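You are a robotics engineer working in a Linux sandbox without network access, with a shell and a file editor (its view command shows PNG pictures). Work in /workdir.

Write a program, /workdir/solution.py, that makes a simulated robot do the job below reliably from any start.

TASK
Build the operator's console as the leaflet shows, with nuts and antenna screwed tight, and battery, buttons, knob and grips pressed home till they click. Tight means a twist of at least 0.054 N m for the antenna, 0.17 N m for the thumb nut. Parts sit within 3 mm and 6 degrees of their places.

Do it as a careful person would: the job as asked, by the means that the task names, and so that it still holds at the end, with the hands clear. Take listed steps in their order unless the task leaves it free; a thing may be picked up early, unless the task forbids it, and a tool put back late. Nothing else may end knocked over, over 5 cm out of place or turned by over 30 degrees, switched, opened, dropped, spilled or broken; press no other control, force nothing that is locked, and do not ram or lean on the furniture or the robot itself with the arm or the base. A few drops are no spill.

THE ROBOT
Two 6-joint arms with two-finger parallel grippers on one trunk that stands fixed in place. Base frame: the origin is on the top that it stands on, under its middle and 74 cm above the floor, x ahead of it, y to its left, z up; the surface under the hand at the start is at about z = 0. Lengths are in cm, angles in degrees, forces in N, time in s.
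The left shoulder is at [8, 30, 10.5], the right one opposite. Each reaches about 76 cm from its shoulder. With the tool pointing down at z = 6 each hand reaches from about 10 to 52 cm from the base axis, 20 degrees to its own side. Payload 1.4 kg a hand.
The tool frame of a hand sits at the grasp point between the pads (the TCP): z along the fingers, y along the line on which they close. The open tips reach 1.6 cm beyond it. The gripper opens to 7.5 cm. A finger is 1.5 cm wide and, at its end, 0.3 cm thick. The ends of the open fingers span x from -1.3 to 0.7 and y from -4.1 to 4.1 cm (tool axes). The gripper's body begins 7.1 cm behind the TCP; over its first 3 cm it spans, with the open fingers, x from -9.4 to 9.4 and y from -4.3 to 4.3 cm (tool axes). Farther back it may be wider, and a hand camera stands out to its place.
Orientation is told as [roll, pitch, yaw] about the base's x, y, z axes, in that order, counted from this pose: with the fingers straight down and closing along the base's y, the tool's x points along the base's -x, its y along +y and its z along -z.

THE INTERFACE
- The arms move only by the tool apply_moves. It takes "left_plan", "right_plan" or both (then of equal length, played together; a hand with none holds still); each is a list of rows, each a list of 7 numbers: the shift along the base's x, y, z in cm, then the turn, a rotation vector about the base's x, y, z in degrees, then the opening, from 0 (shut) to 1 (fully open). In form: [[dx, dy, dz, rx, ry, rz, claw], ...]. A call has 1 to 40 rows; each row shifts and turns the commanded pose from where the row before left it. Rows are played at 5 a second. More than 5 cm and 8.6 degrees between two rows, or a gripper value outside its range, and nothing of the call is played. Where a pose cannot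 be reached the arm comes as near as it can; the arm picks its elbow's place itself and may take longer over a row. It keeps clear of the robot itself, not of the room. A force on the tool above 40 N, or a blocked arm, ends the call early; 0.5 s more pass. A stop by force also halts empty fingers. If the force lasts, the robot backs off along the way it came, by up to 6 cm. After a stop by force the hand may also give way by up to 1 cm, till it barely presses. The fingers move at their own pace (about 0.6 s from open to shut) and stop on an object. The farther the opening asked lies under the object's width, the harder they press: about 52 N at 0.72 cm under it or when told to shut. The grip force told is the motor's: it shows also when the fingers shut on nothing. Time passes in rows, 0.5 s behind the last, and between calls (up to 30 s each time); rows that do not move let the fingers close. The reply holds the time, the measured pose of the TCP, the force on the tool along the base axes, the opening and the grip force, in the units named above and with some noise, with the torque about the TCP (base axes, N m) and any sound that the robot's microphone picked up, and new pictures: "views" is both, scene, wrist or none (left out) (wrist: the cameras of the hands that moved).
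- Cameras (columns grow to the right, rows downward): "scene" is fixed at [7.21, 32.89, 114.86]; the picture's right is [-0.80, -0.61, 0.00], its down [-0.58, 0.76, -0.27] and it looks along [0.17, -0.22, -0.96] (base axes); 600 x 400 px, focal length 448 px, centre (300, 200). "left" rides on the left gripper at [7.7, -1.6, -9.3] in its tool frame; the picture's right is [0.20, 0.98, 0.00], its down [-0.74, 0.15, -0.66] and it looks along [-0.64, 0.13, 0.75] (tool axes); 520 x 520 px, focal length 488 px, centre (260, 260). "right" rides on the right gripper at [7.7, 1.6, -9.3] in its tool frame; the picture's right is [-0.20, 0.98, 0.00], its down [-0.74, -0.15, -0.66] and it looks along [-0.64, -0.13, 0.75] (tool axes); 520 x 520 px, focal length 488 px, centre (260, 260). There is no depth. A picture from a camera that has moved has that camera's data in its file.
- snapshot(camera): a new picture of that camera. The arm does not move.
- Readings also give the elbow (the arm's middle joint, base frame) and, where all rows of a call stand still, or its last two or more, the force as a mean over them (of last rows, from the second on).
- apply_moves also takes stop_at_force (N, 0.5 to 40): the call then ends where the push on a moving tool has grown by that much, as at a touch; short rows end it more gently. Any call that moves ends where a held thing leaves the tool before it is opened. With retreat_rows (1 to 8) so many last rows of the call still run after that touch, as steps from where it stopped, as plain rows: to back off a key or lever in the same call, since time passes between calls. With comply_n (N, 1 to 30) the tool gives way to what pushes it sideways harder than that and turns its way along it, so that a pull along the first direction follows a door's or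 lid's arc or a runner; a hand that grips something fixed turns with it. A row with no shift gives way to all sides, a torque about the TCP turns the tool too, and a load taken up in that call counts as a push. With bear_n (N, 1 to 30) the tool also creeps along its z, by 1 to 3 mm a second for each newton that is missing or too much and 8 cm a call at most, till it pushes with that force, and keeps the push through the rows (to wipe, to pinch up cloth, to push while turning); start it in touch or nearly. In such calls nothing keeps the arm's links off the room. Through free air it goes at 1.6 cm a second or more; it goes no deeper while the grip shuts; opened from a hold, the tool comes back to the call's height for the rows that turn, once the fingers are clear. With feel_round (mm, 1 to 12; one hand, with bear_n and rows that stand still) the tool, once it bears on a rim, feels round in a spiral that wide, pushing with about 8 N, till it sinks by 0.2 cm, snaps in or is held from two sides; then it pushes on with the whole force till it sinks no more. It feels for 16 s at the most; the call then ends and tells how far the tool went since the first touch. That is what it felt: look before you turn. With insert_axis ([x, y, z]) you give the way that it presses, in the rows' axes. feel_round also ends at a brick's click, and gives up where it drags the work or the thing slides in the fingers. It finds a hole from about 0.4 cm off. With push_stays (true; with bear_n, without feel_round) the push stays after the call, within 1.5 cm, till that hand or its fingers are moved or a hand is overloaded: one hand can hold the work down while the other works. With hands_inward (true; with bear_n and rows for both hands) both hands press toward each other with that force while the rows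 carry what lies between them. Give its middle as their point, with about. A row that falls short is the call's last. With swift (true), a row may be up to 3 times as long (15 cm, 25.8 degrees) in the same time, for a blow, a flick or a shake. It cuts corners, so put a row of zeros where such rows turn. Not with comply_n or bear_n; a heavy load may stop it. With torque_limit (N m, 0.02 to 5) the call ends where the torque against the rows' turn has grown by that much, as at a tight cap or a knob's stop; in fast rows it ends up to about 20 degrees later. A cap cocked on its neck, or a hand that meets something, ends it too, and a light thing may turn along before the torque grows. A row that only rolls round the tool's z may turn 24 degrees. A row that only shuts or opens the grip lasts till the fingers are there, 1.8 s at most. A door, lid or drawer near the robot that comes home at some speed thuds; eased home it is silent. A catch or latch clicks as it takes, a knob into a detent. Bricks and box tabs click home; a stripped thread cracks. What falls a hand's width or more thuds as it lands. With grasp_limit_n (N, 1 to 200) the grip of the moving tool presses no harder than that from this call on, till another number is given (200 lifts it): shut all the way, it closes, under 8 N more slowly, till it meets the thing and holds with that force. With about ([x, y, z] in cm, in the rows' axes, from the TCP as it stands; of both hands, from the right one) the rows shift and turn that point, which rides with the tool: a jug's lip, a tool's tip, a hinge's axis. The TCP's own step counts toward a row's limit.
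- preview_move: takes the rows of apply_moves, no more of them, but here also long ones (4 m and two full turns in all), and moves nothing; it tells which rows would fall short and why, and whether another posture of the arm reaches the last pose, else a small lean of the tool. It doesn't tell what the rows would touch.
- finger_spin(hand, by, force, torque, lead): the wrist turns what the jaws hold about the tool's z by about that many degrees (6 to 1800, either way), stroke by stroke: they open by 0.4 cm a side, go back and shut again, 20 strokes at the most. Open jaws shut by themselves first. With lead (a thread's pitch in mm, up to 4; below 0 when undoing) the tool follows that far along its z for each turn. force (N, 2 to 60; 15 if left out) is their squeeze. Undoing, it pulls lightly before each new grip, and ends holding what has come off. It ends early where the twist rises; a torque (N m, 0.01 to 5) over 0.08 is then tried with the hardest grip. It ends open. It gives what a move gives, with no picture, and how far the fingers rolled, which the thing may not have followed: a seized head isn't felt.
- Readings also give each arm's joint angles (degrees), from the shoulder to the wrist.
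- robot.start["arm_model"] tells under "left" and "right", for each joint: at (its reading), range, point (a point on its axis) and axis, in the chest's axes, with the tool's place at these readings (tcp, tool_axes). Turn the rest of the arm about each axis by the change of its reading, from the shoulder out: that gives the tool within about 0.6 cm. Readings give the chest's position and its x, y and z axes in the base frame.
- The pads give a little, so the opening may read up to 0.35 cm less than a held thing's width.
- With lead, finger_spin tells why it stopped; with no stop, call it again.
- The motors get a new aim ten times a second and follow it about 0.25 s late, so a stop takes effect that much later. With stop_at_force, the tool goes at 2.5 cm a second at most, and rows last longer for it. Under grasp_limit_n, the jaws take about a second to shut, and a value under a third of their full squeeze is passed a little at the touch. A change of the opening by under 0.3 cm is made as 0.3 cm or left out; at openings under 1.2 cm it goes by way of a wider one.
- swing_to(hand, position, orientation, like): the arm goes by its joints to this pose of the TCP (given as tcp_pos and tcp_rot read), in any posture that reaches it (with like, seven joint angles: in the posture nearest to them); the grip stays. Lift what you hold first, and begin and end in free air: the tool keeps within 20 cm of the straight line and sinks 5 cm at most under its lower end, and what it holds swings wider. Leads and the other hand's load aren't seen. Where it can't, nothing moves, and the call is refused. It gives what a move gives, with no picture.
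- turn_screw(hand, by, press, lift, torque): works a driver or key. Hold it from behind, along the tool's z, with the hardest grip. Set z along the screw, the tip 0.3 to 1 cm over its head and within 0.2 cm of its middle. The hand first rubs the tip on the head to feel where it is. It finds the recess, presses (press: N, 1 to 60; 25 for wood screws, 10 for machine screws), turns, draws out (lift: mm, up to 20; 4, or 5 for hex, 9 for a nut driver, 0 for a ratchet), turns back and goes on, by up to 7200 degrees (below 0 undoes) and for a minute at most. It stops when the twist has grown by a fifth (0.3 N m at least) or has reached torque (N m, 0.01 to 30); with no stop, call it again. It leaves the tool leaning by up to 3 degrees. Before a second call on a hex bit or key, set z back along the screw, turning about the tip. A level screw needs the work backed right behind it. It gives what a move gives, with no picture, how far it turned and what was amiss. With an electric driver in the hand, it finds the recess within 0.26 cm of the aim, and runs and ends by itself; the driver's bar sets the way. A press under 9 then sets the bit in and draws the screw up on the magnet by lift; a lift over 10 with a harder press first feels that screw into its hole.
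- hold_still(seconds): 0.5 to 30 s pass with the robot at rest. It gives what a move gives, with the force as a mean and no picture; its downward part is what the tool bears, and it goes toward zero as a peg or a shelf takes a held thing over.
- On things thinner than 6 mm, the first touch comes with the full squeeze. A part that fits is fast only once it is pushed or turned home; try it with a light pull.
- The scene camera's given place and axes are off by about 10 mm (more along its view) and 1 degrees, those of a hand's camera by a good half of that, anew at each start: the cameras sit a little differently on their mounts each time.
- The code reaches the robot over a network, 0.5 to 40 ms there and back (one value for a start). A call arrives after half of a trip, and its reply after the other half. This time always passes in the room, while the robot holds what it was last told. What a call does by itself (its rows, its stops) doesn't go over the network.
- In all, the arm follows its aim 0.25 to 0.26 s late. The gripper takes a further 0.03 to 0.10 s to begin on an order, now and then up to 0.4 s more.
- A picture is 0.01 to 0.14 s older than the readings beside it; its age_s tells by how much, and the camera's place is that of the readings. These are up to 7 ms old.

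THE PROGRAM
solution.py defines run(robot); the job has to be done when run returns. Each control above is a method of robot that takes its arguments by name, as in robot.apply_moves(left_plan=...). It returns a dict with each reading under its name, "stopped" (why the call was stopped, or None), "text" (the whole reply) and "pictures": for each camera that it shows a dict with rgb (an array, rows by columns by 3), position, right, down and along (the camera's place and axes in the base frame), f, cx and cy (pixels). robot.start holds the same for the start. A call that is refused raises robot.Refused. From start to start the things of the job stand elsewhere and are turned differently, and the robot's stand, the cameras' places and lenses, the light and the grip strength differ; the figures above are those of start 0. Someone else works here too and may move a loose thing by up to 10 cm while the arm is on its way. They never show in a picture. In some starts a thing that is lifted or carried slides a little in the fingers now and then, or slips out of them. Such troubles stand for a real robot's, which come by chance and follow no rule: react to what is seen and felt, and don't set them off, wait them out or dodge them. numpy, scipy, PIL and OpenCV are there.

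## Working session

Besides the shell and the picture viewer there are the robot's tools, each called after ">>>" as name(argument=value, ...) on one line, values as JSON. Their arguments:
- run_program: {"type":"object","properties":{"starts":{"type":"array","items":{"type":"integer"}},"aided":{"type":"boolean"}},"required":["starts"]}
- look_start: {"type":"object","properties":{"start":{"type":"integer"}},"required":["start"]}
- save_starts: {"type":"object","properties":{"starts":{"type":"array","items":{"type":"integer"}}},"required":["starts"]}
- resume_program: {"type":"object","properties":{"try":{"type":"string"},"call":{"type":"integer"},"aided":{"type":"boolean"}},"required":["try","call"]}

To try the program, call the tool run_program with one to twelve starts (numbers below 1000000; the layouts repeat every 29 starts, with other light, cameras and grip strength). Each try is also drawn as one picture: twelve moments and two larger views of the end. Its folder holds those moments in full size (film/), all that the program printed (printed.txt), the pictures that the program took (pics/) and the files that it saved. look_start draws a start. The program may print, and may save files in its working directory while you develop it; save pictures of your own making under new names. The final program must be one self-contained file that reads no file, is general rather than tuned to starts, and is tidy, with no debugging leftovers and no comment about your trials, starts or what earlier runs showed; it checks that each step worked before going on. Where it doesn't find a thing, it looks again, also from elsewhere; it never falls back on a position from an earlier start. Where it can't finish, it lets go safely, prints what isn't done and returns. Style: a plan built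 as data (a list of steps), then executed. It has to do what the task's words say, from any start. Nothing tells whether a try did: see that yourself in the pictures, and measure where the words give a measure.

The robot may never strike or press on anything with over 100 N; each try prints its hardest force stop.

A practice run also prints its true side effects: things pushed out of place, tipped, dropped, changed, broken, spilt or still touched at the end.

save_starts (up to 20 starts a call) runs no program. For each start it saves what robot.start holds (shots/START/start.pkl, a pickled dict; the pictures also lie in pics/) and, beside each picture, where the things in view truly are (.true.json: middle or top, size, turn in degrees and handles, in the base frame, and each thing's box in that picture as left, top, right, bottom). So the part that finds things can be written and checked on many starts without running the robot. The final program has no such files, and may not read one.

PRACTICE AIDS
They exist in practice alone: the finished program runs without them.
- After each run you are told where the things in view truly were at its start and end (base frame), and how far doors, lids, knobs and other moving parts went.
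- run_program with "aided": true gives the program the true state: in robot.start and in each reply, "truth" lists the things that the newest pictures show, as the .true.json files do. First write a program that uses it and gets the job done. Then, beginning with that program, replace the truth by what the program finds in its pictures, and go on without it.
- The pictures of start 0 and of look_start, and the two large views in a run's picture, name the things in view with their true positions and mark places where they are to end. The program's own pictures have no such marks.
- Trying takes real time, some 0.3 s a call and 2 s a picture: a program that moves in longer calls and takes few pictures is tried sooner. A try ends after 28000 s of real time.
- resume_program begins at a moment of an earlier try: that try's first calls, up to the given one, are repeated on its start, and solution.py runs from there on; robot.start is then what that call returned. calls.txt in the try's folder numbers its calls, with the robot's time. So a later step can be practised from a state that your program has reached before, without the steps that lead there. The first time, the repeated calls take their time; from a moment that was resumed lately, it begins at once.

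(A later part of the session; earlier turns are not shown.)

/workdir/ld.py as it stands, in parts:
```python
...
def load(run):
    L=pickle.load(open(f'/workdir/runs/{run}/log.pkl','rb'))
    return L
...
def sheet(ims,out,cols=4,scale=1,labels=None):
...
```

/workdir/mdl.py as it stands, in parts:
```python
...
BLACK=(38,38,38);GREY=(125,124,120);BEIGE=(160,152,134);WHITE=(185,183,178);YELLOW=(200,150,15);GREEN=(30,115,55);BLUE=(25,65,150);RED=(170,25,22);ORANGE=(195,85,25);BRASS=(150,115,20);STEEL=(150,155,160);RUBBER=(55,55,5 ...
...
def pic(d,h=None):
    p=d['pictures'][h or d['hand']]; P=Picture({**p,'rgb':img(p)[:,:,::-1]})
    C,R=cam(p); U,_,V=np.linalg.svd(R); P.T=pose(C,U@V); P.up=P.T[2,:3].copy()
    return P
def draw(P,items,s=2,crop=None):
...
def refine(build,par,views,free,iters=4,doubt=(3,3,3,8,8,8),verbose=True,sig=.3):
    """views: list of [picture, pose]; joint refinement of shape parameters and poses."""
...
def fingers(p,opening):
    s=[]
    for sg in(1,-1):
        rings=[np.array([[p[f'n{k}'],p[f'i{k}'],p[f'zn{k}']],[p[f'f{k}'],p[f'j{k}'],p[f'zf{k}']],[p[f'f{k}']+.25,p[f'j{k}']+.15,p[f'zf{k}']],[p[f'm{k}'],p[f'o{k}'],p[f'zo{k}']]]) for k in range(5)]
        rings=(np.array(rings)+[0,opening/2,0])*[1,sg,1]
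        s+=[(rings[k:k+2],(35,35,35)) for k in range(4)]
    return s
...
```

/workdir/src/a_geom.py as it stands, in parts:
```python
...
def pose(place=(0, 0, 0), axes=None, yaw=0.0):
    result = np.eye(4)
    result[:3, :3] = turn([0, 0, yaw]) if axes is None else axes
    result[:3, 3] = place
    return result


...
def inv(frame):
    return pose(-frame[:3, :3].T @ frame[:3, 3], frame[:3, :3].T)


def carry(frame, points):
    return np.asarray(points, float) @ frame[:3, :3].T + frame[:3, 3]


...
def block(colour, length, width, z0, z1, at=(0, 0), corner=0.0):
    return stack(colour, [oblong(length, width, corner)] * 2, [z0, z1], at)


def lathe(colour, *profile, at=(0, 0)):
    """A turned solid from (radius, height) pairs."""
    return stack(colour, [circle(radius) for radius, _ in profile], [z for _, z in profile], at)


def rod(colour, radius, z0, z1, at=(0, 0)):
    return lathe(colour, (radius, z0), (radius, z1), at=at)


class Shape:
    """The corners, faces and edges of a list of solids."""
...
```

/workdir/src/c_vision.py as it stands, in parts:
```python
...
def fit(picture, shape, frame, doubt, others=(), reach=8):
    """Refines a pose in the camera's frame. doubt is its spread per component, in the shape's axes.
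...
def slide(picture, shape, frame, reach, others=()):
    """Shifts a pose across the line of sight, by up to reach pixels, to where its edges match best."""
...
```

```bash
cd /workdir && cat mdl.py && cat t4.py && cat solution.py
```

```text
# dev: parametrised models
exec(open('/workdir/src/a_geom.py').read())
TABLE=(85,112,132)
BLACK=(38,38,38);GREY=(125,124,120);BEIGE=(160,152,134);WHITE=(185,183,178);YELLOW=(200,150,15);GREEN=(30,115,55);BLUE=(25,65,150);RED=(170,25,22);ORANGE=(195,85,25);BRASS=(150,115,20);STEEL=(150,155,160);RUBBER=(55,55,58);PCB=(12,65,30);SCREEN=(100,110,90);HOLE=(10,12,14);SHADE=(50,65,78);LIP=(150,150,150)
exec(open('/workdir/src/c_vision.py').read())
def panel(p):
    t=p['t'];s=[block(BLACK,25,15,0,t,corner=p['cr'])]
    def ring(c,ro,ri,at): s.extend([rod(c,ro,t,t+.004,at),rod(BLACK,ri,t,t+.008,at)])
    for i,c in enumerate((GREEN,YELLOW,BLUE,WHITE)): ring(c,p['bro'],p['bri'],((i-1.5)*p['bp']+p['bx'],p['by']))
    ring(WHITE,p['kro'],p['kri'],(p['kx'],p['ky']));ring(YELLOW,p['sro'],p['sri'],(p['sx'],p['sy']))
    for sg in(-1,1):
        s.append(rod(SHADE,p['jr'],t,t+.004,(sg*p['jx'],p['jy'])));s.append(rod(HOLE,p['nr'],t,t+.004,(sg*p['nx'],p['ny'])))
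    s.append(rod(SHADE,p['ar'],t,t+.004,(p['ax'],p['ay'])))
    s.append(block(BLACK,p['dl'],p['dw'],t,p['dh'],(p['dx'],p['dy'])));s.append(block(SCREEN,p['sl'],p['sw'],p['dh'],p['dh']+.004,(p['dx'],p['dy'])))
    return s
PANEL=dict(t=.4,cr=.8,bro=1.25,bri=.98,bp=2.7,bx=0,by=-4.3,kro=1.55,kri=1.42,kx=-2.7,ky=4.4,sro=2.25,sri=.8,sx=2.7,sy=4.4,jr=1.1,jx=8,jy=-4,nr=.33,nx=10.8,ny=.65,ar=.75,ax=7.9,ay=4.4,dl=5.6,dw=2.4,dh=1.9,dx=0,dy=0.1,sl=4.8,sw=1.7)
from ld import load,img,sheet,gam,cam
def pic(d,h=None):
    p=d['pictures'][h or d['hand']]; P=Picture({**p,'rgb':img(p)[:,:,::-1]})
    C,R=cam(p); U,_,V=np.linalg.svd(R); P.T=pose(C,U@V); P.up=P.T[2,:3].copy()
    return P
def draw(P,items,s=2,crop=None):
    im=cv2.resize(gam(P.rgb[:,:,::-1].copy()),None,fx=s,fy=s,interpolation=cv2.INTER_CUBIC)
    allp=[]
    for shape,T,*o in items:
        e=Edges(P,shape,T,o[0] if o else (),most=2000)
        if len(e)==0: continue
        e.scan(2);g,w=e.match(np.zeros(len(e)),.7)
        for px,ww in zip(e.pixels,w):
            x,y=np.round((px+.5)*s-.5).astype(int); im[y:y+1+(s>2),x:x+1+(s>2)]=(255,0,255) if ww>.4 else (0,0,255)
        allp.append(e.pixels)
    if crop and allp:
        c=np.clip(((np.vstack(allp).min(0)+np.vstack(allp).max(0))/2).astype(int),crop,520-crop)*s
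        im=im[c[1]-crop*s:c[1]+crop*s,c[0]-crop*s:c[0]+crop*s]
    return im
def refine(build,par,views,free,iters=4,doubt=(3,3,3,8,8,8),verbose=True,sig=.3):
    """views: list of [picture, pose]; joint refinement of shape parameters and poses."""
    par=dict(par)
    for it in range(iters):
        sh=Shape(build(par)); dV=[]
        for k in free: dV.append((np.vstack([r.reshape(-1,3) for r,_ in build({**par,k:par[k]+1e-3})])-sh.corners)/1e-3)
        dV=np.array(dV); H=np.eye(len(free))/sig**2; g=np.zeros(len(free)); sc=[]
        spread=[2,1.3,1,.8][min(it,3)]
        for v in views:
            P,T=v[:2]; oth=v[2] if len(v)>2 else ()
            T2,s,_=fit(P,sh,T,doubt,oth,reach=4); v[1]=T=T2; sc.append(s)
            e=Edges(P,sh,T,oth,most=1500)
            if len(e)<12: continue
            e.scan(np.ceil(2*spread)); m,J=e.shift(T); r,w=e.match(m,spread)
            dP=dV[:,e.ends[:,0]]*(1-e.share)+dV[:,e.ends[:,1]]*e.share
            Jp=(dP*J[None,:,:3]).sum(-1).T
            A=(J.T*w)@J+np.diag(np.array(doubt,float)**-2.); B=(J.T*w)@Jp; Ai=np.linalg.inv(A)
            H+=(Jp.T*w)@Jp-B.T@Ai@B; g+=(Jp.T*w)@r-B.T@Ai@((J.T*w)@r)
        d=np.linalg.solve(H,g)
        for k,x in zip(free,d): par[k]+=x
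    if verbose:
        sd=np.sqrt(np.diag(np.linalg.inv(H)))
        print('score',np.round(np.percentile(sc,[0,25,50,100]),2),len(views)); print(', '.join(f'{k}={par[k]:.3f}'+('?' if s>.02 else '') for k,s in zip(free,sd)))
    return par
def search(P,sh,T,reach=50,yaws=(-4,-2,0,2,4),others=()):
    c=[slide(P,sh,T@pose(yaw=y),reach,others) for y in yaws]
    return max(c,key=lambda a:a[1])
def board(p):
    t=p['t'];s=[block(PCB,10.4,12.2,0,t)]
    for sg,k in((1,'a'),(-1,'b')):
        at=(p[k+'x'],p[k+'y']); s+=[rod(BRASS,p['ro'],t,t+.004,at),rod(SHADE,p['ri'],t,t+.008,at)]
    for i in range(4):
        at=((i-1.5)*p['bp']+p['bx'],p['by']); s+=[block(BLACK,p['bs'],p['bs'],t,p['bh'],at),lathe(WHITE,(p['sr'],p['bh']),(p['sr'],p['sh']-p['ch']),(p['sr2'],p['sh']),at=at)]
    at=(p['kx'],p['ky']); s+=[block(BLACK,p['ks'],p['ks'],t,p['kh'],at),lathe(STEEL,(p['sr'],p['kh']),(p['sr'],p['kt']-p['ch']),(p['sr2'],p['kt']),at=at)]
    at=(p['sx'],p['sy']); s+=[block(BLACK,p['ss'],p['ss'],t,p['th'],at),lathe(WHITE,(p['sr'],p['th']),(p['sr'],p['tt']-p['ch']),(p['sr2'],p['tt']),at=at)]
    s+=[block(WHITE,p['ft'],p['fw'],t,p['fh'],((i-2.5)*p['fp']+p['fx'],p['fy'])) for i in range(6)]
    s+=[block(BLACK,5*p['fp'],p['fw']-.05,t,p['fh']-.6,(p['fx'],p['fy']))]
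    return s
BOARD=dict(t=.16,ax=4.3,ay=1.7,bx=0,by=-4.3,ro=.56,ri=.33,bp=2.7,bs=1.35,bh=1.9,sr=.3,sh=3.9,ch=.25,sr2=.17,kx=-2.8,ky=4.5,ks=1.4,kh=1.9,kt=4.1,sx=2.6,sy=4.4,ss=2.0,th=1.9,tt=4.1,ft=.2,fw=2.0,fh=1.8,fp=.44,fx=0,fy=0)
BOARD.update(cx=-4.3,cy=-1.7)
def board(p,_b=board):
    t=p['t'];s=_b({**p})
    at=(p['cx'],p['cy']); s[3:5]=[rod(BRASS,p['ro'],t,t+.004,at),rod(SHADE,p['ri'],t,t+.008,at)]
    return s
def case(p):
    L,W,H,w,fl=p['L'],p['W'],p['H'],p['w'],p['fl']
    o=oblong(L,W,p['cr']); inn=oblong(L-2*w,W-2*w); s=[block(GREY,L-2*w,W-2*w,0,fl)]
    for k in range(4):
        a=[o[(6*k+j)%24] for j in range(3,9)]
        mid=lambda i:(o[(6*i+2)%24]+o[(6*i+3)%24])/2
        s.append(stack(BEIGE,[np.array([mid(k),*a,mid(k+1),inn[(k+1)%4],inn[k]])]*2,[0,H]))
    def pocket(l,b,at):
        for k in range(4):
            ll,bb=(l,b) if k%2==0 else (b,l)
            r=[oblong(p['pt'],bb+p['pe'])+[ll/2+p['pt']/2+d,0] for d in(0,p['pf'])]
            s.extend(moved([stack(GREY,r,[fl,p['ph']]),stack(LIP,[r[1]]*2,[p['ph'],p['ph']+.004])],pose([*at,0],yaw=90*k)))
    for sg in(-1,1): pocket(p['js'],p['js'],(sg*p['jx'],p['jy']))
    pocket(p['rl'],p['rw'],(p['rx'],p['ry']));pocket(p['bl'],p['bw'],(p['bx'],p['by']))
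    s.append(block(RED,p['ml'],p['mw'],fl,fl+.004,(p['mx'],p['by'])))
    for sg in(-1,1):
        for y in(p['oy1'],p['oy2']): s.append(rod(LIP,p['or'],fl,p['oh'],(sg*p['ox'],y)))
        at=(sg*p['px'],sg*p['py']+p['py0']); s+=[rod(LIP,p['pr'],fl,p['oh'],at)]
        at=(sg*p['nx'],p['ny']); s+=[rod(GREY,p['nr'],fl,p['nh'],at),rod(WHITE,p['tr'],p['nh'],p['tt'],at)]
    s+=moved([block(ORANGE,p['gl'],p['gw'],0,.004,(0,p['gz']))],pose([0,-W/2,0],turn([90,0,0])))
    return s
CASE=dict(L=25,W=15,H=3.7,w=.4,fl=.4,cr=.8,pt=.15,pe=0,pf=.2,ph=1.3,js=3.6,jx=8,jy=-4.1,rl=3.8,rw=3.0,rx=7.8,ry=4.3,bl=4.6,bw=3.0,bx=-8.3,by=4.3,ml=.9,mw=2.5,mx=-9.9,oy1=5.5,oy2=-5.5,ox=4.4,oh=1.0,px=4.3,py=1.7,py0=0,pr=.5,nx=10.8,ny=.6,nr=.6,nh=3.7,tr=.28,tt=5.5,gl=21,gw=1.6,gz=1.9)
CASE['or']=.42
MOUNT={'left':nudge(np.array([7.73,-1.63,-9.33,-34.32,-27.97,74.70])),'right':nudge(np.array([7.73,1.63,-9.33,-29.48,-36.25,96.82]))}
def fingers(p,opening):
    s=[]
    for sg in(1,-1):
        rings=[np.array([[p[f'n{k}'],p[f'i{k}'],p[f'zn{k}']],[p[f'f{k}'],p[f'j{k}'],p[f'zf{k}']],[p[f'f{k}']+.25,p[f'j{k}']+.15,p[f'zf{k}']],[p[f'm{k}'],p[f'o{k}'],p[f'zo{k}']]]) for k in range(5)]
        rings=(np.array(rings)+[0,opening/2,0])*[1,sg,1]
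        s+=[(rings[k:k+2],(35,35,35)) for k in range(4)]
    return s
FING={}
for k,v in enumerate([(.6,0,1.6,-.5,0,1.6,.6,.25,1.6),(.68,0.02,-.6,-1.75,0,0.05,.7,.76,-1.15),(.7,0,-2,-2.8,0,-1,.7,1,-2),(.7,.4,-5.9,-5.3,.25,-3.8,.7,2.4,-5.9),(.7,.6,-7.5,-7.5,.4,-7,.7,2.4,-7.5)]):
    FING.update({n+str(k):x for n,x in zip(('n','i','zn','f','j','zf','m','o','zo'),v)})
from mdl import *
import pickle,sys
from kin import Arm,rmat
np.set_printoptions(precision=2,suppress=True,linewidth=160)
obs=pickle.load(open('tmp/obs.pkl','rb'))
MOUNT={'left':nudge(np.array([7.73,-1.63,-9.33,-34.32,-27.97,74.70])),'right':nudge(np.array([7.73,1.63,-9.33,-29.48,-36.25,96.82]))}
def grav(a,q):
    p,R,P,A=a.fk(q,True)
    ms=[(1,(P[1]+P[2])/2,1.4),(2,(P[2]+P[3])/2,1.0),(3,P[4],.45),(4,P[5],.4),(5,p-R[:,2]*10+R[:,0]*1,.7)]
    return np.array([sum(A[j]@np.cross(c-P[j],[0,0,-9.81*m])/100 for k,c,m in ms if k>=j) for j in range(6)])
def twist(T,P,A): return np.r_[T[:3,:3].T@np.radians(np.cross(A,T[:3,3]-P)),T[:3,:3].T@A]
def prep(r):
    L=load(r);ch=np.array(L[0]['chest position']);arm={h:Arm(L[0]['arm_model'][h],ch) for h in MOUNT}
    O=[]
    for rr,i,n,T,H in obs:
        if rr!=r: continue
        d=L[i];h=d['hand'];a=arm[h]
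        q,_=a.ik(np.array(d[h+'_tcp_pos']),rmat(d[h+'_tcp_rot']),np.array(d[h+'_joint angles'])[[0,1,3,4,5,6]])
        qc,_=a.ik(*d['cmd'][h],q); j=i-1
        while h+'_joint angles' not in L[j]: j-=1
        q0=np.array(L[j][h+'_joint angles'])[[0,1,3,4,5,6]]
        W=np.linalg.inv(np.linalg.inv(H)+np.diag([.01,.01,.01,.03,.03,.03])**2)
        O.append((h,n,q,np.sign(q-q0),grav(a,q),T,np.linalg.cholesky(W).T,qc-q,pic(d).T@T))
    return O,arm
def run(r,O,arm,use,show=False):
    names=sorted({o[1] for o in O});N=54
    x=np.zeros(2*N+3*len(names))
    for k,n in enumerate(names):
        W=[o[-1] for o in O if o[1]==n][0];x[2*N+3*k:2*N+3+3*k]=[*W[:2,3],yaw_of(W)]
    u=lambda c,v:[v if c in use else 1e-4]*6
    sig=np.r_[[3]*6,[.6]*3,[1.5]*3,u('c',1),u('b',1),u('s',.5),u('g',1),u('k',1),u('k',1),u('t',1)];sig=np.r_[sig,sig,[100]*3*len(names)]
    x0=x.copy()
    for it in range(12):
        A=np.diag(sig**-2.);b=-(x-x0)/sig**2;E=[];Z=[]
        for h,n,q,s,g,T,Lw,e,_ in O:
            o=0 if h=='left' else N;y=x[o:o+N]
            F=[np.ones(6),None,g,s,None,(q-arm[h].at)/57,np.sin(np.radians(q*2)),np.cos(np.radians(q*2)),np.tanh(g/.1)]
            qq=q+sum(y[6*k:6*k+6]*f for k,f in enumerate(F) if f is not None)
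            p,R,P,Ax=arm[h].fk(qq,True)
            k=names.index(n);ob=x[2*N+3*k:2*N+3+3*k];Ob=pose([*ob[:2],0],yaw=ob[2]);B=nudge(y[24:30])
            C=B@pose(p,R)@MOUNT[h]@nudge(y[6:12])
            e=step_of(inv(T)@inv(C)@Ob);J=np.zeros((6,len(x)))
            Jq=-np.array([twist(Ob,P[j],Ax[j]) for j in range(6)]).T
            for kk,f in enumerate(F):
                if f is not None: J[:,o+6*kk:o+6*kk+6]=Jq*f
            for Fr,c,sg in((C,o+6,-1),(B,o+24,-1)):
                for j in range(3): J[:3,c+j]=sg*Ob[:3,:3].T@Fr[:3,j];J[:,c+3+j]=sg*twist(Ob,Fr[:3,3],Fr[:3,j])
            J[:3,2*N+3*k]=Ob[0,:3];J[:3,2*N+3*k+1]=Ob[1,:3];J[5,2*N+3*k+2]=1
            z=Lw@e;J=Lw@J;w=1/(1+z@z/36) if it>2 else 1
            A+=w*J.T@J;b-=w*J.T@z;E.append(e);Z.append(z)
        x+=np.linalg.solve(A,b)
    E=np.array(E);Z=np.array(Z)
    print(r,use.ljust(5),len(O),'rms',np.sqrt((E**2).mean(0)),'chi',np.sqrt((Z**2).mean()).round(2),np.median(abs(Z)).round(2))
    if show=="x": return x,names
    if show:
      for y in(x[:N],x[N:2*N]): print('  off',y[:6],'mount',y[6:12],'\n   comp',y[12:18],'back',y[18:24],'\n   base',y[24:30],'gain',y[30:36],'t',y[48:54])
if __name__=='__main__':
  for r in ['007_start2','007_start7','007_start10','007_start14']:
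    O,arm=prep(r)
    for use in('','b','bc','bs','bg','bk','bt'): run(r,O,arm,use,use=='bc')
import sys; sys.path.insert(0,'/workdir')
from dev import *
def run(robot):
    g=Rig(robot); rng=np.random.default_rng(int(abs(robot.start['pictures']['scene']['position'][0])*100))
    things={tuple(t['centre']):t for t in robot.start['truth']} if isinstance(robot.start['truth'],list) else None
    if things is None: print(robot.start['truth']); return
    def view(h,target,dist,tag,zmin=11):
        a=g.arm[h]; sg=1 if h=='left' else -1
        cam=np.array([7.7,-1.6*sg,-9.3]); al=np.array([-.64,.13*sg,.75])
        for i in range(400):
            az=np.degrees(np.arctan2(target[1]-30*sg,target[0]-6))
            R=rv([0,0,az])@rv([0,rng.uniform(-30,25),0])@rv([rng.uniform(-30,30),0,0])@rv([0,0,rng.uniform(-110,110)])@R0
            d=rng.uniform(*dist)
            p=target-R@(cam+al*d)
            if p[2]<zmin or p[0]>52 or (p[0]<16 and abs(p[1])<16) or np.hypot(p[0]-6,p[1]-30*sg)<16 or p[1]*sg<-14: continue
            q,e=a.ik(p,R,g.q(h))
            if e<0.01 and a.margin(q)>3 and g.low(h,q)>zmin-1.5:
                g.goq(h,q,tag,views='wrist',claw=1); return
    park={'left':[-20,10,75,70,90,0],'right':[-20,10,75,70,90,0]}
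    for h in('left','right'): g.goq(h,np.array(park[h],float))
    g.rec('scene',robot.snapshot(camera='scene'))
    for h in('left','right'):
        sg=1 if h=='left' else -1
        for i in range(14): view(h,np.array([32+rng.uniform(-4,4),-3+rng.uniform(-4,12)*sg,2]),(20,34),'case')
        for t in things.values():
            if t['centre'][1]*sg>0:
                for i in range(8 if t['name'] in('face panel','circuit board') else 2):
                    view(h,np.array(t['centre'])+(rng.uniform(-4,4,3)*[1,1,0] if t['name']=='face panel' else 0),(19,32) if t['name']=='face panel' else (19,24),t['name'],10.5)
        g.goq(h,np.array(park[h],float))
        for c in(1,.75,.5,.3,.15,0): g.play(h,[g.cmd[h]]*2,'fingers',claw=c,views='wrist')
        g.save()
```

```bash
cd /workdir && cat t9.py t8.py && python -c "
import pickle
p=pickle.load(open('tmp/pars.pkl','rb'))
for x in p: print({k:round(float(v),3) for k,v in x.items()})
"; cat shots/0/*scene*.true.json | head -c 1500; ls shots/0 shots/0/pics
```

```text
from t4 import *
out=[]
for r in ['007_start2','007_start7','007_start10','007_start14']:
    O,arm=prep(r);x,names=run(r,O,arm,'bsc','x');L=load(r)
    k=names.index('face panel');t=[t for t in L[0]['truth'] if t['name']=='face panel'][0];ob=x[108+3*k:111+3*k]
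    k2=names.index('circuit board');t2=[t for t in L[0]['truth'] if t['name']=='circuit board'][0];ob2=x[108+3*k2:111+3*k2]
    print(ob,t['centre'],t['yaw'],ob2,t2['centre'],t2['yaw'])
    for i,d in enumerate(L):
        h=d.get('hand')
        if h not in d['pictures'] or d['tag']=='fingers': continue
        a=arm[h];q,_=a.ik(np.array(d[h+'_tcp_pos']),rmat(d[h+'_tcp_rot']),np.array(d[h+'_joint angles'])[[0,1,3,4,5,6]]);j=i-1
        while h+'_joint angles' not in L[j]: j-=1
        s=np.sign(q-np.array(L[j][h+'_joint angles'])[[0,1,3,4,5,6]]);y=x[:54] if h=='left' else x[54:108]
        M=MOUNT[h]@nudge(y[6:12])
        out.append((r,i,nudge(y[24:30])@pose(*a.fk(q+y[:6]+y[12:18]*grav(a,q)+y[18:24]*s))@M,M))
pickle.dump(out,open('tmp/cams.pkl','wb'))
# crops of round parts seen from the side
ims=[]
for name,extra in(('ball grip',[]),('stop',[('007_start2',(19.0,-24.3,1))]),('dial knob',[('007_start2',(23.5,4.3,1))]),('thumb nut',[]),('antenna',[]),('joystick module',[]),('radio module',[]),('white button',[])):
    c=[]
    for r,i,C,M in out:
        L=globals().setdefault('L_'+r,None) or load(r);globals()['L_'+r]=L
        for p in[t['centre'] for t in L[0]['truth'] if t['name']==name]+[p for rr,p in extra if rr==r]:
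            v=carry(inv(C),p);px=260+487*v[:2]/v[2]
            if v[2]>5 and 150<px[0]<370 and 40<px[1]<470: c.append((v[2]*(abs(unit(C[:3,3]-p)[2]))**1.5,r,i,px,v[2]))
    for _,r,i,px,z in sorted(c,key=lambda a:a[0])[:3]:
        d=globals()['L_'+r][i];w=int(487/z*(4.2 if name in('antenna','joystick module','radio module') else 2.6))
        ims.append(cv2.resize(gam(cv2.getRectSubPix(img(d['pictures'][d['hand']]),(2*w,2*w),tuple(map(float,px))))[::-1,::-1],(300,300),interpolation=cv2.INTER_CUBIC))
sheet(ims,'tmp/a.png',6)
from mdl import *
import pickle
np.set_printoptions(precision=2,suppress=True,linewidth=160)
G=[]
for r in ['007_start2','007_start7','007_start10','007_start14']:
    L=load(r)
    for h in MOUNT:
        G.append([h,inv(MOUNT[h]),[(pic(d),d[h+'_opening']) for d in L if d['tag']=='fingers' and d['hand']==h]+[(pic(d),7.5) for d in L[4:] if d['tag']=='dust boot' and d['hand']==h][:2]])
for s in range(29):
    d=pickle.load(open(f'shots/{s}/start.pkl','rb'))
    for h in MOUNT: G.append([h,inv(MOUNT[h]),[(Picture(d['pictures'][h]),d[h+'_opening'])]])
for g in G:
    for P,o in g[2]: P.up=np.zeros(3)
par=dict(FING);free=[k for k in par if k not in('zn0','i0','j0','j1','zn4','zf4','zo4','n4','i4','f4','j4','zn2','zn3','zo2')];par0=dict(par)
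for g in G:
    P,o=g[2][0];g[1],_=slide(P,Shape(fingers(par,o)),g[1],50)
def V(p,o): return np.vstack([r.reshape(-1,3) for r,_ in fingers(p,o)])
for spread in [14,14,10,10,8,8,6,6,5,4,4,3,3,2,2,2,1.5,1.5,1.2,1.2,1,1,1,1,1,1]:
    dV=np.array([(V({**par,k:par[k]+1e-3},0)-V(par,0))/1e-3 for k in free])
    H=np.eye(len(free))/.5**2;gr=-H@np.array([par[k]-par0[k] for k in free]);keep=[];sc=[]
    for g in G:
        h,T,vs=g;pr=np.diag(np.array([.45,.45,.45,.7,.7,.7])**-2.)
        # prior in the camera frame
        Ad=np.array([step_of(MOUNT[h] @ nudge(np.zeros(6))@inv(MOUNT[h])@inv(MOUNT[h])@MOUNT[h]) for _ in range(1)])
        f0=step_of(inv(MOUNT[h])@inv(T));Jp0=np.array([(step_of(inv(MOUNT[h])@inv(T@nudge(1e-3*e)))-f0)/1e-3 for e in np.eye(6)]).T
        A=Jp0.T@pr@Jp0;b=-Jp0.T@pr@f0;B=np.zeros((6,len(free)))
        for P,o in vs:
            e=Edges(P,Shape(fingers(par,o)),T);e.scan(np.ceil(2*spread));m,J=e.shift(T);r,w=e.match(m,spread);sc.append(w.mean());w=w/spread**2/3
            dP=dV[:,e.ends[:,0]]*(1-e.share)+dV[:,e.ends[:,1]]*e.share;Jp=(dP*J[None,:,:3]).sum(-1).T
            A=A+(J.T*w)@J;b=b+(J.T*w)@r;B+=(J.T*w)@Jp;H+=(Jp.T*w)@Jp;gr+=(Jp.T*w)@r
        Ai=np.linalg.inv(A);H-=B.T@Ai@B;gr-=B.T@Ai@b;keep.append((Ai,b,B))
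    d=np.linalg.solve(H,gr)
    for k,x in zip(free,d): par[k]+=x
    for g,(Ai,b,B) in zip(G,keep): g[1]=g[1]@nudge(Ai@(b-B@d))
print(np.mean(sc))
for k in range(5): print([round(float(par[n+str(k)]),3) for n in('n','i','zn','f','j','zf','m','o','zo')])
M=np.array([step_of(inv(MOUNT[g[0]])@inv(g[1])) for g in G]);print(M[:8],M[8:].mean(0),M[8:].std(0))
pickle.dump(par,open('tmp/fing.pkl','wb'))
sheet([draw(P,[(Shape(fingers(par,o)),G[k][1])],3)[500:] for k,j in((0,0),(1,3)) for P,o in [G[k][2][j]]],'tmp/a.png',2,.6)
{'L': 25.0, 'W': 14.98, 'H': 3.904, 'w': 0.406, 'fl': 0.54, 'cr': 0.77, 'pt': 0.167, 'pe': -0.074, 'pf': 0.096, 'ph': 1.42, 'js': 3.582, 'jx': 7.997, 'jy': -3.973, 'rl': 3.784, 'rw': 2.981, 'rx': 7.787, 'ry': 4.417, 'bl': 4.585, 'bw': 2.977, 'bx': -8.0, 'by': 4.213, 'ml': 0.873, 'mw': 2.557, 'mx': -9.585, 'oy1': 5.441, 'oy2': -5.368, 'ox': 4.201, 'oh': 1.112, 'px': 4.2, 'py': 1.652, 'py0': 0.187, 'pr': 0.47, 'nx': 10.8, 'ny': 0.632, 'nr': 0.63, 'nh': 3.922, 'tr': 0.291, 'tt': 5.598, 'gl': 19.971, 'gw': 1.36, 'gz': 2.113, 'or': 0.379}
{'t': 0.4, 'cr': 0.8, 'bro': 1.228, 'bri': 0.955, 'bp': 2.7, 'bx': 0.0, 'by': -4.3, 'kro': 1.559, 'kri': 1.381, 'kx': -2.8, 'ky': 4.5, 'sro': 2.236, 'sri': 0.836, 'sx': 2.6, 'sy': 4.4, 'jr': 1.03, 'jx': 8.0, 'jy': -4.05, 'nr': 0.335, 'nx': 10.8, 'ny': 0.6, 'ar': 0.62, 'ax': 7.8, 'ay': 4.35, 'dl': 5.55, 'dw': 2.38, 'dh': 1.81, 'dx': 0.0, 'dy': 0.0, 'sl': 4.83, 'sw': 1.67}
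{'t': 0.2, 'ax': 4.2, 'ay': 1.8, 'bx': 0.0, 'by': -4.3, 'ro': 0.54, 'ri': 0.34, 'bp': 2.7, 'bs': 1.36, 'bh': 2.16, 'sr': 0.3, 'sh': 4.1, 'ch': 0.19, 'sr2': 0.21, 'kx': -2.8, 'ky': 4.5, 'ks': 1.36, 'kh': 2.15, 'kt': 4.1, 'sx': 2.6, 'sy': 4.4, 'ss': 1.97, 'th': 2.15, 'tt': 4.1, 'ft': 0.23, 'fw': 2.0, 'fh': 2.0, 'fp': 0.44, 'fx': 0.0, 'fy': 0.0, 'cx': -4.2, 'cy': -1.5}
shots/0:
pics
start.pkl

shots/0/pics:
000_left.json
000_left.png
000_left.true.json
000_right.json
000_right.png
000_right.true.json
000_scene.json
000_scene.png
000_scene.true.jsoncat: 'shots/0/*scene*.true.json': No such file or directory
```

View /workdir/tmp/a.png

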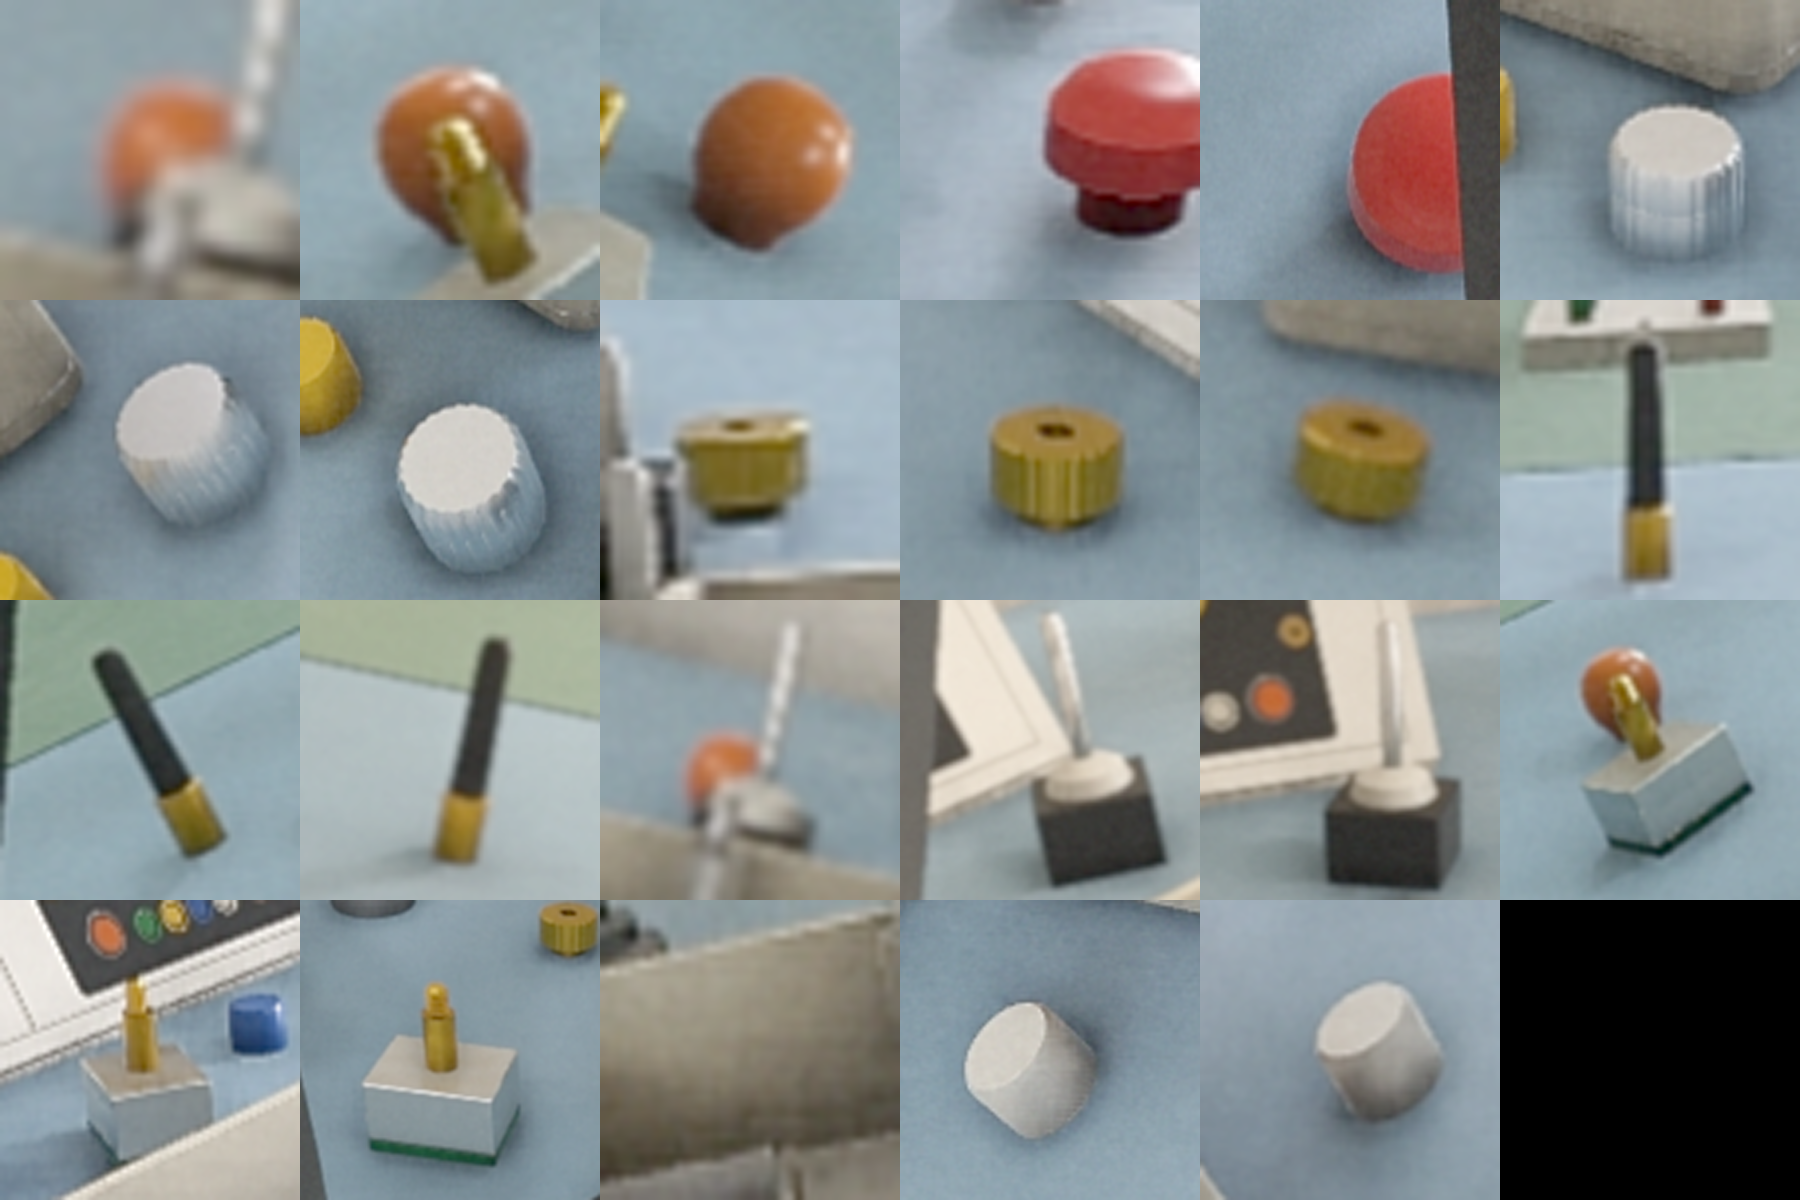

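View /workdir/start0/pics/000_scene.png

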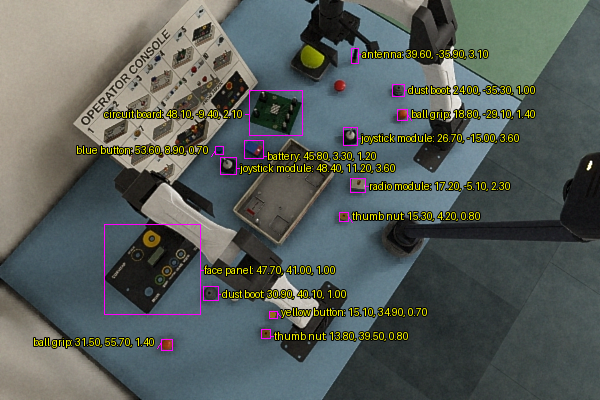

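```bash
cd /workdir && export OMP_NUM_THREADS=1 && cat >> mdl.py <<'EOF'
def dome(r,z0,h,n=5,a0=0):
    return [(r*np.cos(a),z0+h*np.sin(a)) for a in np.radians(np.linspace(a0,80,n))]
SMALL={
'joystick module':(lambda p:[block(BLACK,p['w'],p['w'],0,p['h']),lathe(WHITE,(p['r1'],p['h']),(p['r1'],p['h1']),(p['r2'],p['h2'])),lathe((175,178,182),(p['r'],p['h2']),(p['r'],p['t']-.2),(p['r']-.1,p['t']))],dict(w=3.4,h=2.2,r1=1.2,h1=2.3,r2=.9,h2=2.8,r=.3,t=7.2),['h','r1','h1','r2','h2','r']),
'radio module':(lambda p:[block(PCB,3.6,2.8,0,p['b']),block(STEEL,p['l'],p['w'],p['b'],p['h']),rod(BRASS,p['r1'],p['h'],p['h1'],(p['x'],p['y'])),lathe(BRASS,(p['r'],p['h1']),(p['r'],p['t']-.15),(p['r']-.1,p['t']),at=(p['x'],p['y']))],dict(b=.3,l=3.55,w=2.75,h=2.1,r1=.42,h1=3.8,r=.29,t=4.6,x=0,y=0),['b','l','w','h','r1','h1','r','t','x','y']),
'battery':(lambda p:[block(BLUE,4.4,2.8,0,p['h']),block(RED,p['l'],p['w'],p['h'],p['h']+.004,(p['x'],0)),block(WHITE,p['c'],p['d'],p['h'],p['h']+.008,(p['cx'],0)),block(WHITE,p['d'],p['c'],p['h'],p['h']+.008,(p['cx'],0))],dict(h=2.4,l=.9,w=2.6,x=-1.6,c=.7,d=.15,cx=-1.6),['h','l','w','x','c','d','cx']),
'antenna':(lambda p:[rod(BRASS,p['r'],0,p['h']),lathe(BLACK,(p['r1'],p['h']),(p['r2'],p['t']-.3),(p['r2']*.6,p['t']))],dict(r=.7,h=1.9,r1=.52,r2=.45,t=6.2),['r','h','r1','r2']),
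'thumb nut':(lambda p:[rod(BRASS,p['r1'],0,p['h1']),rod(BRASS,p['r'],p['h1'],p['h']),rod(HOLE,p['b'],p['h'],p['h']+.004)],dict(r1=.65,h1=.3,r=1.08,h=1.5,b=.3),['r1','h1','h','b']),
'dial knob':(lambda p:[lathe(STEEL,(p['r'],0),(p['r2'],p['h'])),rod(WHITE,p['r2'],p['h'],p['h']+.004)],dict(r=1.1,r2=1.0,h=1.8),['r2','h']),
'stop':(lambda p:[rod((80,15,15),p['r1'],0,p['h1']),lathe(RED,(p['r'],p['h1']),*dome(p['r'],p['h2'],p['dh']))],dict(r1=.9,h1=1.0,r=1.6,h2=1.6,dh=.6),['r1','h1','r','h2','dh']),
'dust boot':(lambda p:[lathe(RUBBER,(p['r'],0),(p['r'],p['h1'])),lathe(RUBBER,(p['r2'],p['h1']),(p['r2'],p['h2'])),lathe(RUBBER,(p['r3'],p['h2']),(p['r3'],p['h'])),rod(HOLE,p['b'],p['h'],p['h']+.004)],dict(r=1.7,h1=.6,r2=1.25,h2=1.25,r3=.8,h=1.9,b=.35),['h1','r2','h2','r3','h','b']),
'ball grip':(lambda p:[rod(ORANGE,p['r1'],0,p['z']-.8),lathe(ORANGE,*dome(p['r'],p['z'],p['r'],10,-55))],dict(r1=.6,r=1.35,z=1.4),['r1','z']),
}
for n,c in(('green',GREEN),('yellow',YELLOW),('blue',BLUE),('white',WHITE)):
    SMALL[n+' button']=(lambda p,c=c:[lathe(c,(p['r'],0),(p['r2'],p['h']))],dict(r=.9,r2=.8,h=1.4),['r2','h'])
EOF
cat > t10.py <<'EOF'
from mdl import *
import pickle,sys
cams=pickle.load(open('tmp/cams.pkl','rb'));LL={r:load(r) for r in{c[0] for c in cams}}
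FI=pickle.load(open('tmp/fing.pkl','rb'))
PC={}
def getpic(r,i,M):
    if (r,i) not in PC:
        d=LL[r][i];P=pic(d);P.hand=[(Shape(fingers(FI,d[d['hand']+'_opening'])),inv(M))];PC[r,i]=P
    return PC[r,i]
extra={'stop':[('007_start2',(19.0,-24.3,1))],'dial knob':[('007_start2',(23.5,4.3,1))]}
ims=[];out={}
for name,(build,par,free) in SMALL.items():
    c=[];sh=Shape(build(par))
    for r,i,C,M in cams:
        for p,yaw in[(t['centre'],t['yaw']) for t in LL[r][0]['truth'] if t['name']==name]+[(p,0) for rr,p in extra.get(name,[]) if rr==r]:
            v=carry(inv(C),p);px=260+487*v[:2]/v[2]
            if 5<v[2]<36 and 40<px[0]<480 and 40<px[1]<480: c.append((v[2],r,i,C,M,p,yaw or 0))
    V=[]
    for _,r,i,C,M,p,yaw in sorted(c,key=lambda a:a[0])[:30]:
        P=getpic(r,i,M);best=None
        for y in([0,90,180,270] if name in('battery','radio module') else[0]):
            T=inv(C)@pose([*p[:2],0],yaw=yaw+y);T,_=slide(P,sh,T,36);T,s,_=fit(P,sh,T,[.5,.5,.5,.3,.3,4],reach=5)
            if best is None or s>best[0]: best=(s,T)
        if best[0]>.55: V.append([P,best[1],(),best[0]])
    V=sorted(V,key=lambda v:-v[3])[:14]
    print(name,len(c),len(V),end=' ')
    if not V: continue
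    par=refine(build,par,V,free,iters=5,doubt=[.3,.3,.3,.1,.1,2] if name!='stop' else [.1,.1,.1,.1,.1,1]);out[name]=par
    sh=Shape(build(par));V.sort(key=lambda v:v[1][2,3])
    for v in V[:3]:
        w=int(487/v[1][2,3]*(3.8 if name in('antenna','joystick module','radio module') else 2.6))
        ims.append(cv2.resize(draw(v[0],[(sh,v[1])],3,w),(270,270),interpolation=cv2.INTER_AREA))
pickle.dump(out,open('tmp/small.pkl','wb'))
sheet(ims,'tmp/a.png',6)
EOF
time python t10.py
```

```text
joystick module 56 14 score [0.77 0.79 0.83 0.9 ] 14
h=2.292, r1=1.221, h1=2.305?, r2=1.078, h2=2.845, r=0.296
radio module 52 14 score [0.79 0.81 0.85 0.89] 14
b=0.418, l=3.592, w=2.784, h=2.149, r1=0.405, h1=4.025, r=0.331, t=4.549, x=0.001, y=0.008
battery 25 11 score [0.76 0.82 0.86 0.93] 11
h=2.330, l=1.041, w=2.796, x=-1.690, c=0.731?, d=0.263, cx=-1.718
antenna 18 14 score [0.86 0.88 0.89 0.94] 14
r=0.699, h=1.786, r1=0.580, r2=0.483
thumb nut 73 14 score [0.75 0.8  0.83 0.9 ] 14
r1=0.604?, h1=0.439?, h=1.532?, b=0.313
dial knob 31 14 score [0.82 0.86 0.88 0.97] 14
r2=1.014, h=1.714?
stop 2 2 score [0.67 0.67 0.67 0.68] 2
r1=0.900?, h1=0.920?, r=1.596, h2=1.664?, dh=0.331?
dust boot 47 14 score [0.75 0.8  0.84 0.93] 14
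h1=0.776, r2=1.258, h2=1.316, r3=0.803, h=1.809, b=0.334
ball grip 35 14 score [0.92 0.93 0.94 0.96] 14
r1=0.600?, z=1.530?
green button 32 14 score [0.87 0.88 0.9  0.96] 14
r2=0.843, h=1.383
yellow button 39 14 score [0.86 0.87 0.9  0.95] 14
r2=0.836, h=1.422
blue button 14 13 score [0.79 0.81 0.82 0.94] 13
r2=0.860, h=1.381
white button 30 14 score [0.87 0.91 0.92 0.98] 14
r2=0.812, h=1.351
real	0m14.757s
user	0m13.268s
sys	0m1.476s
```

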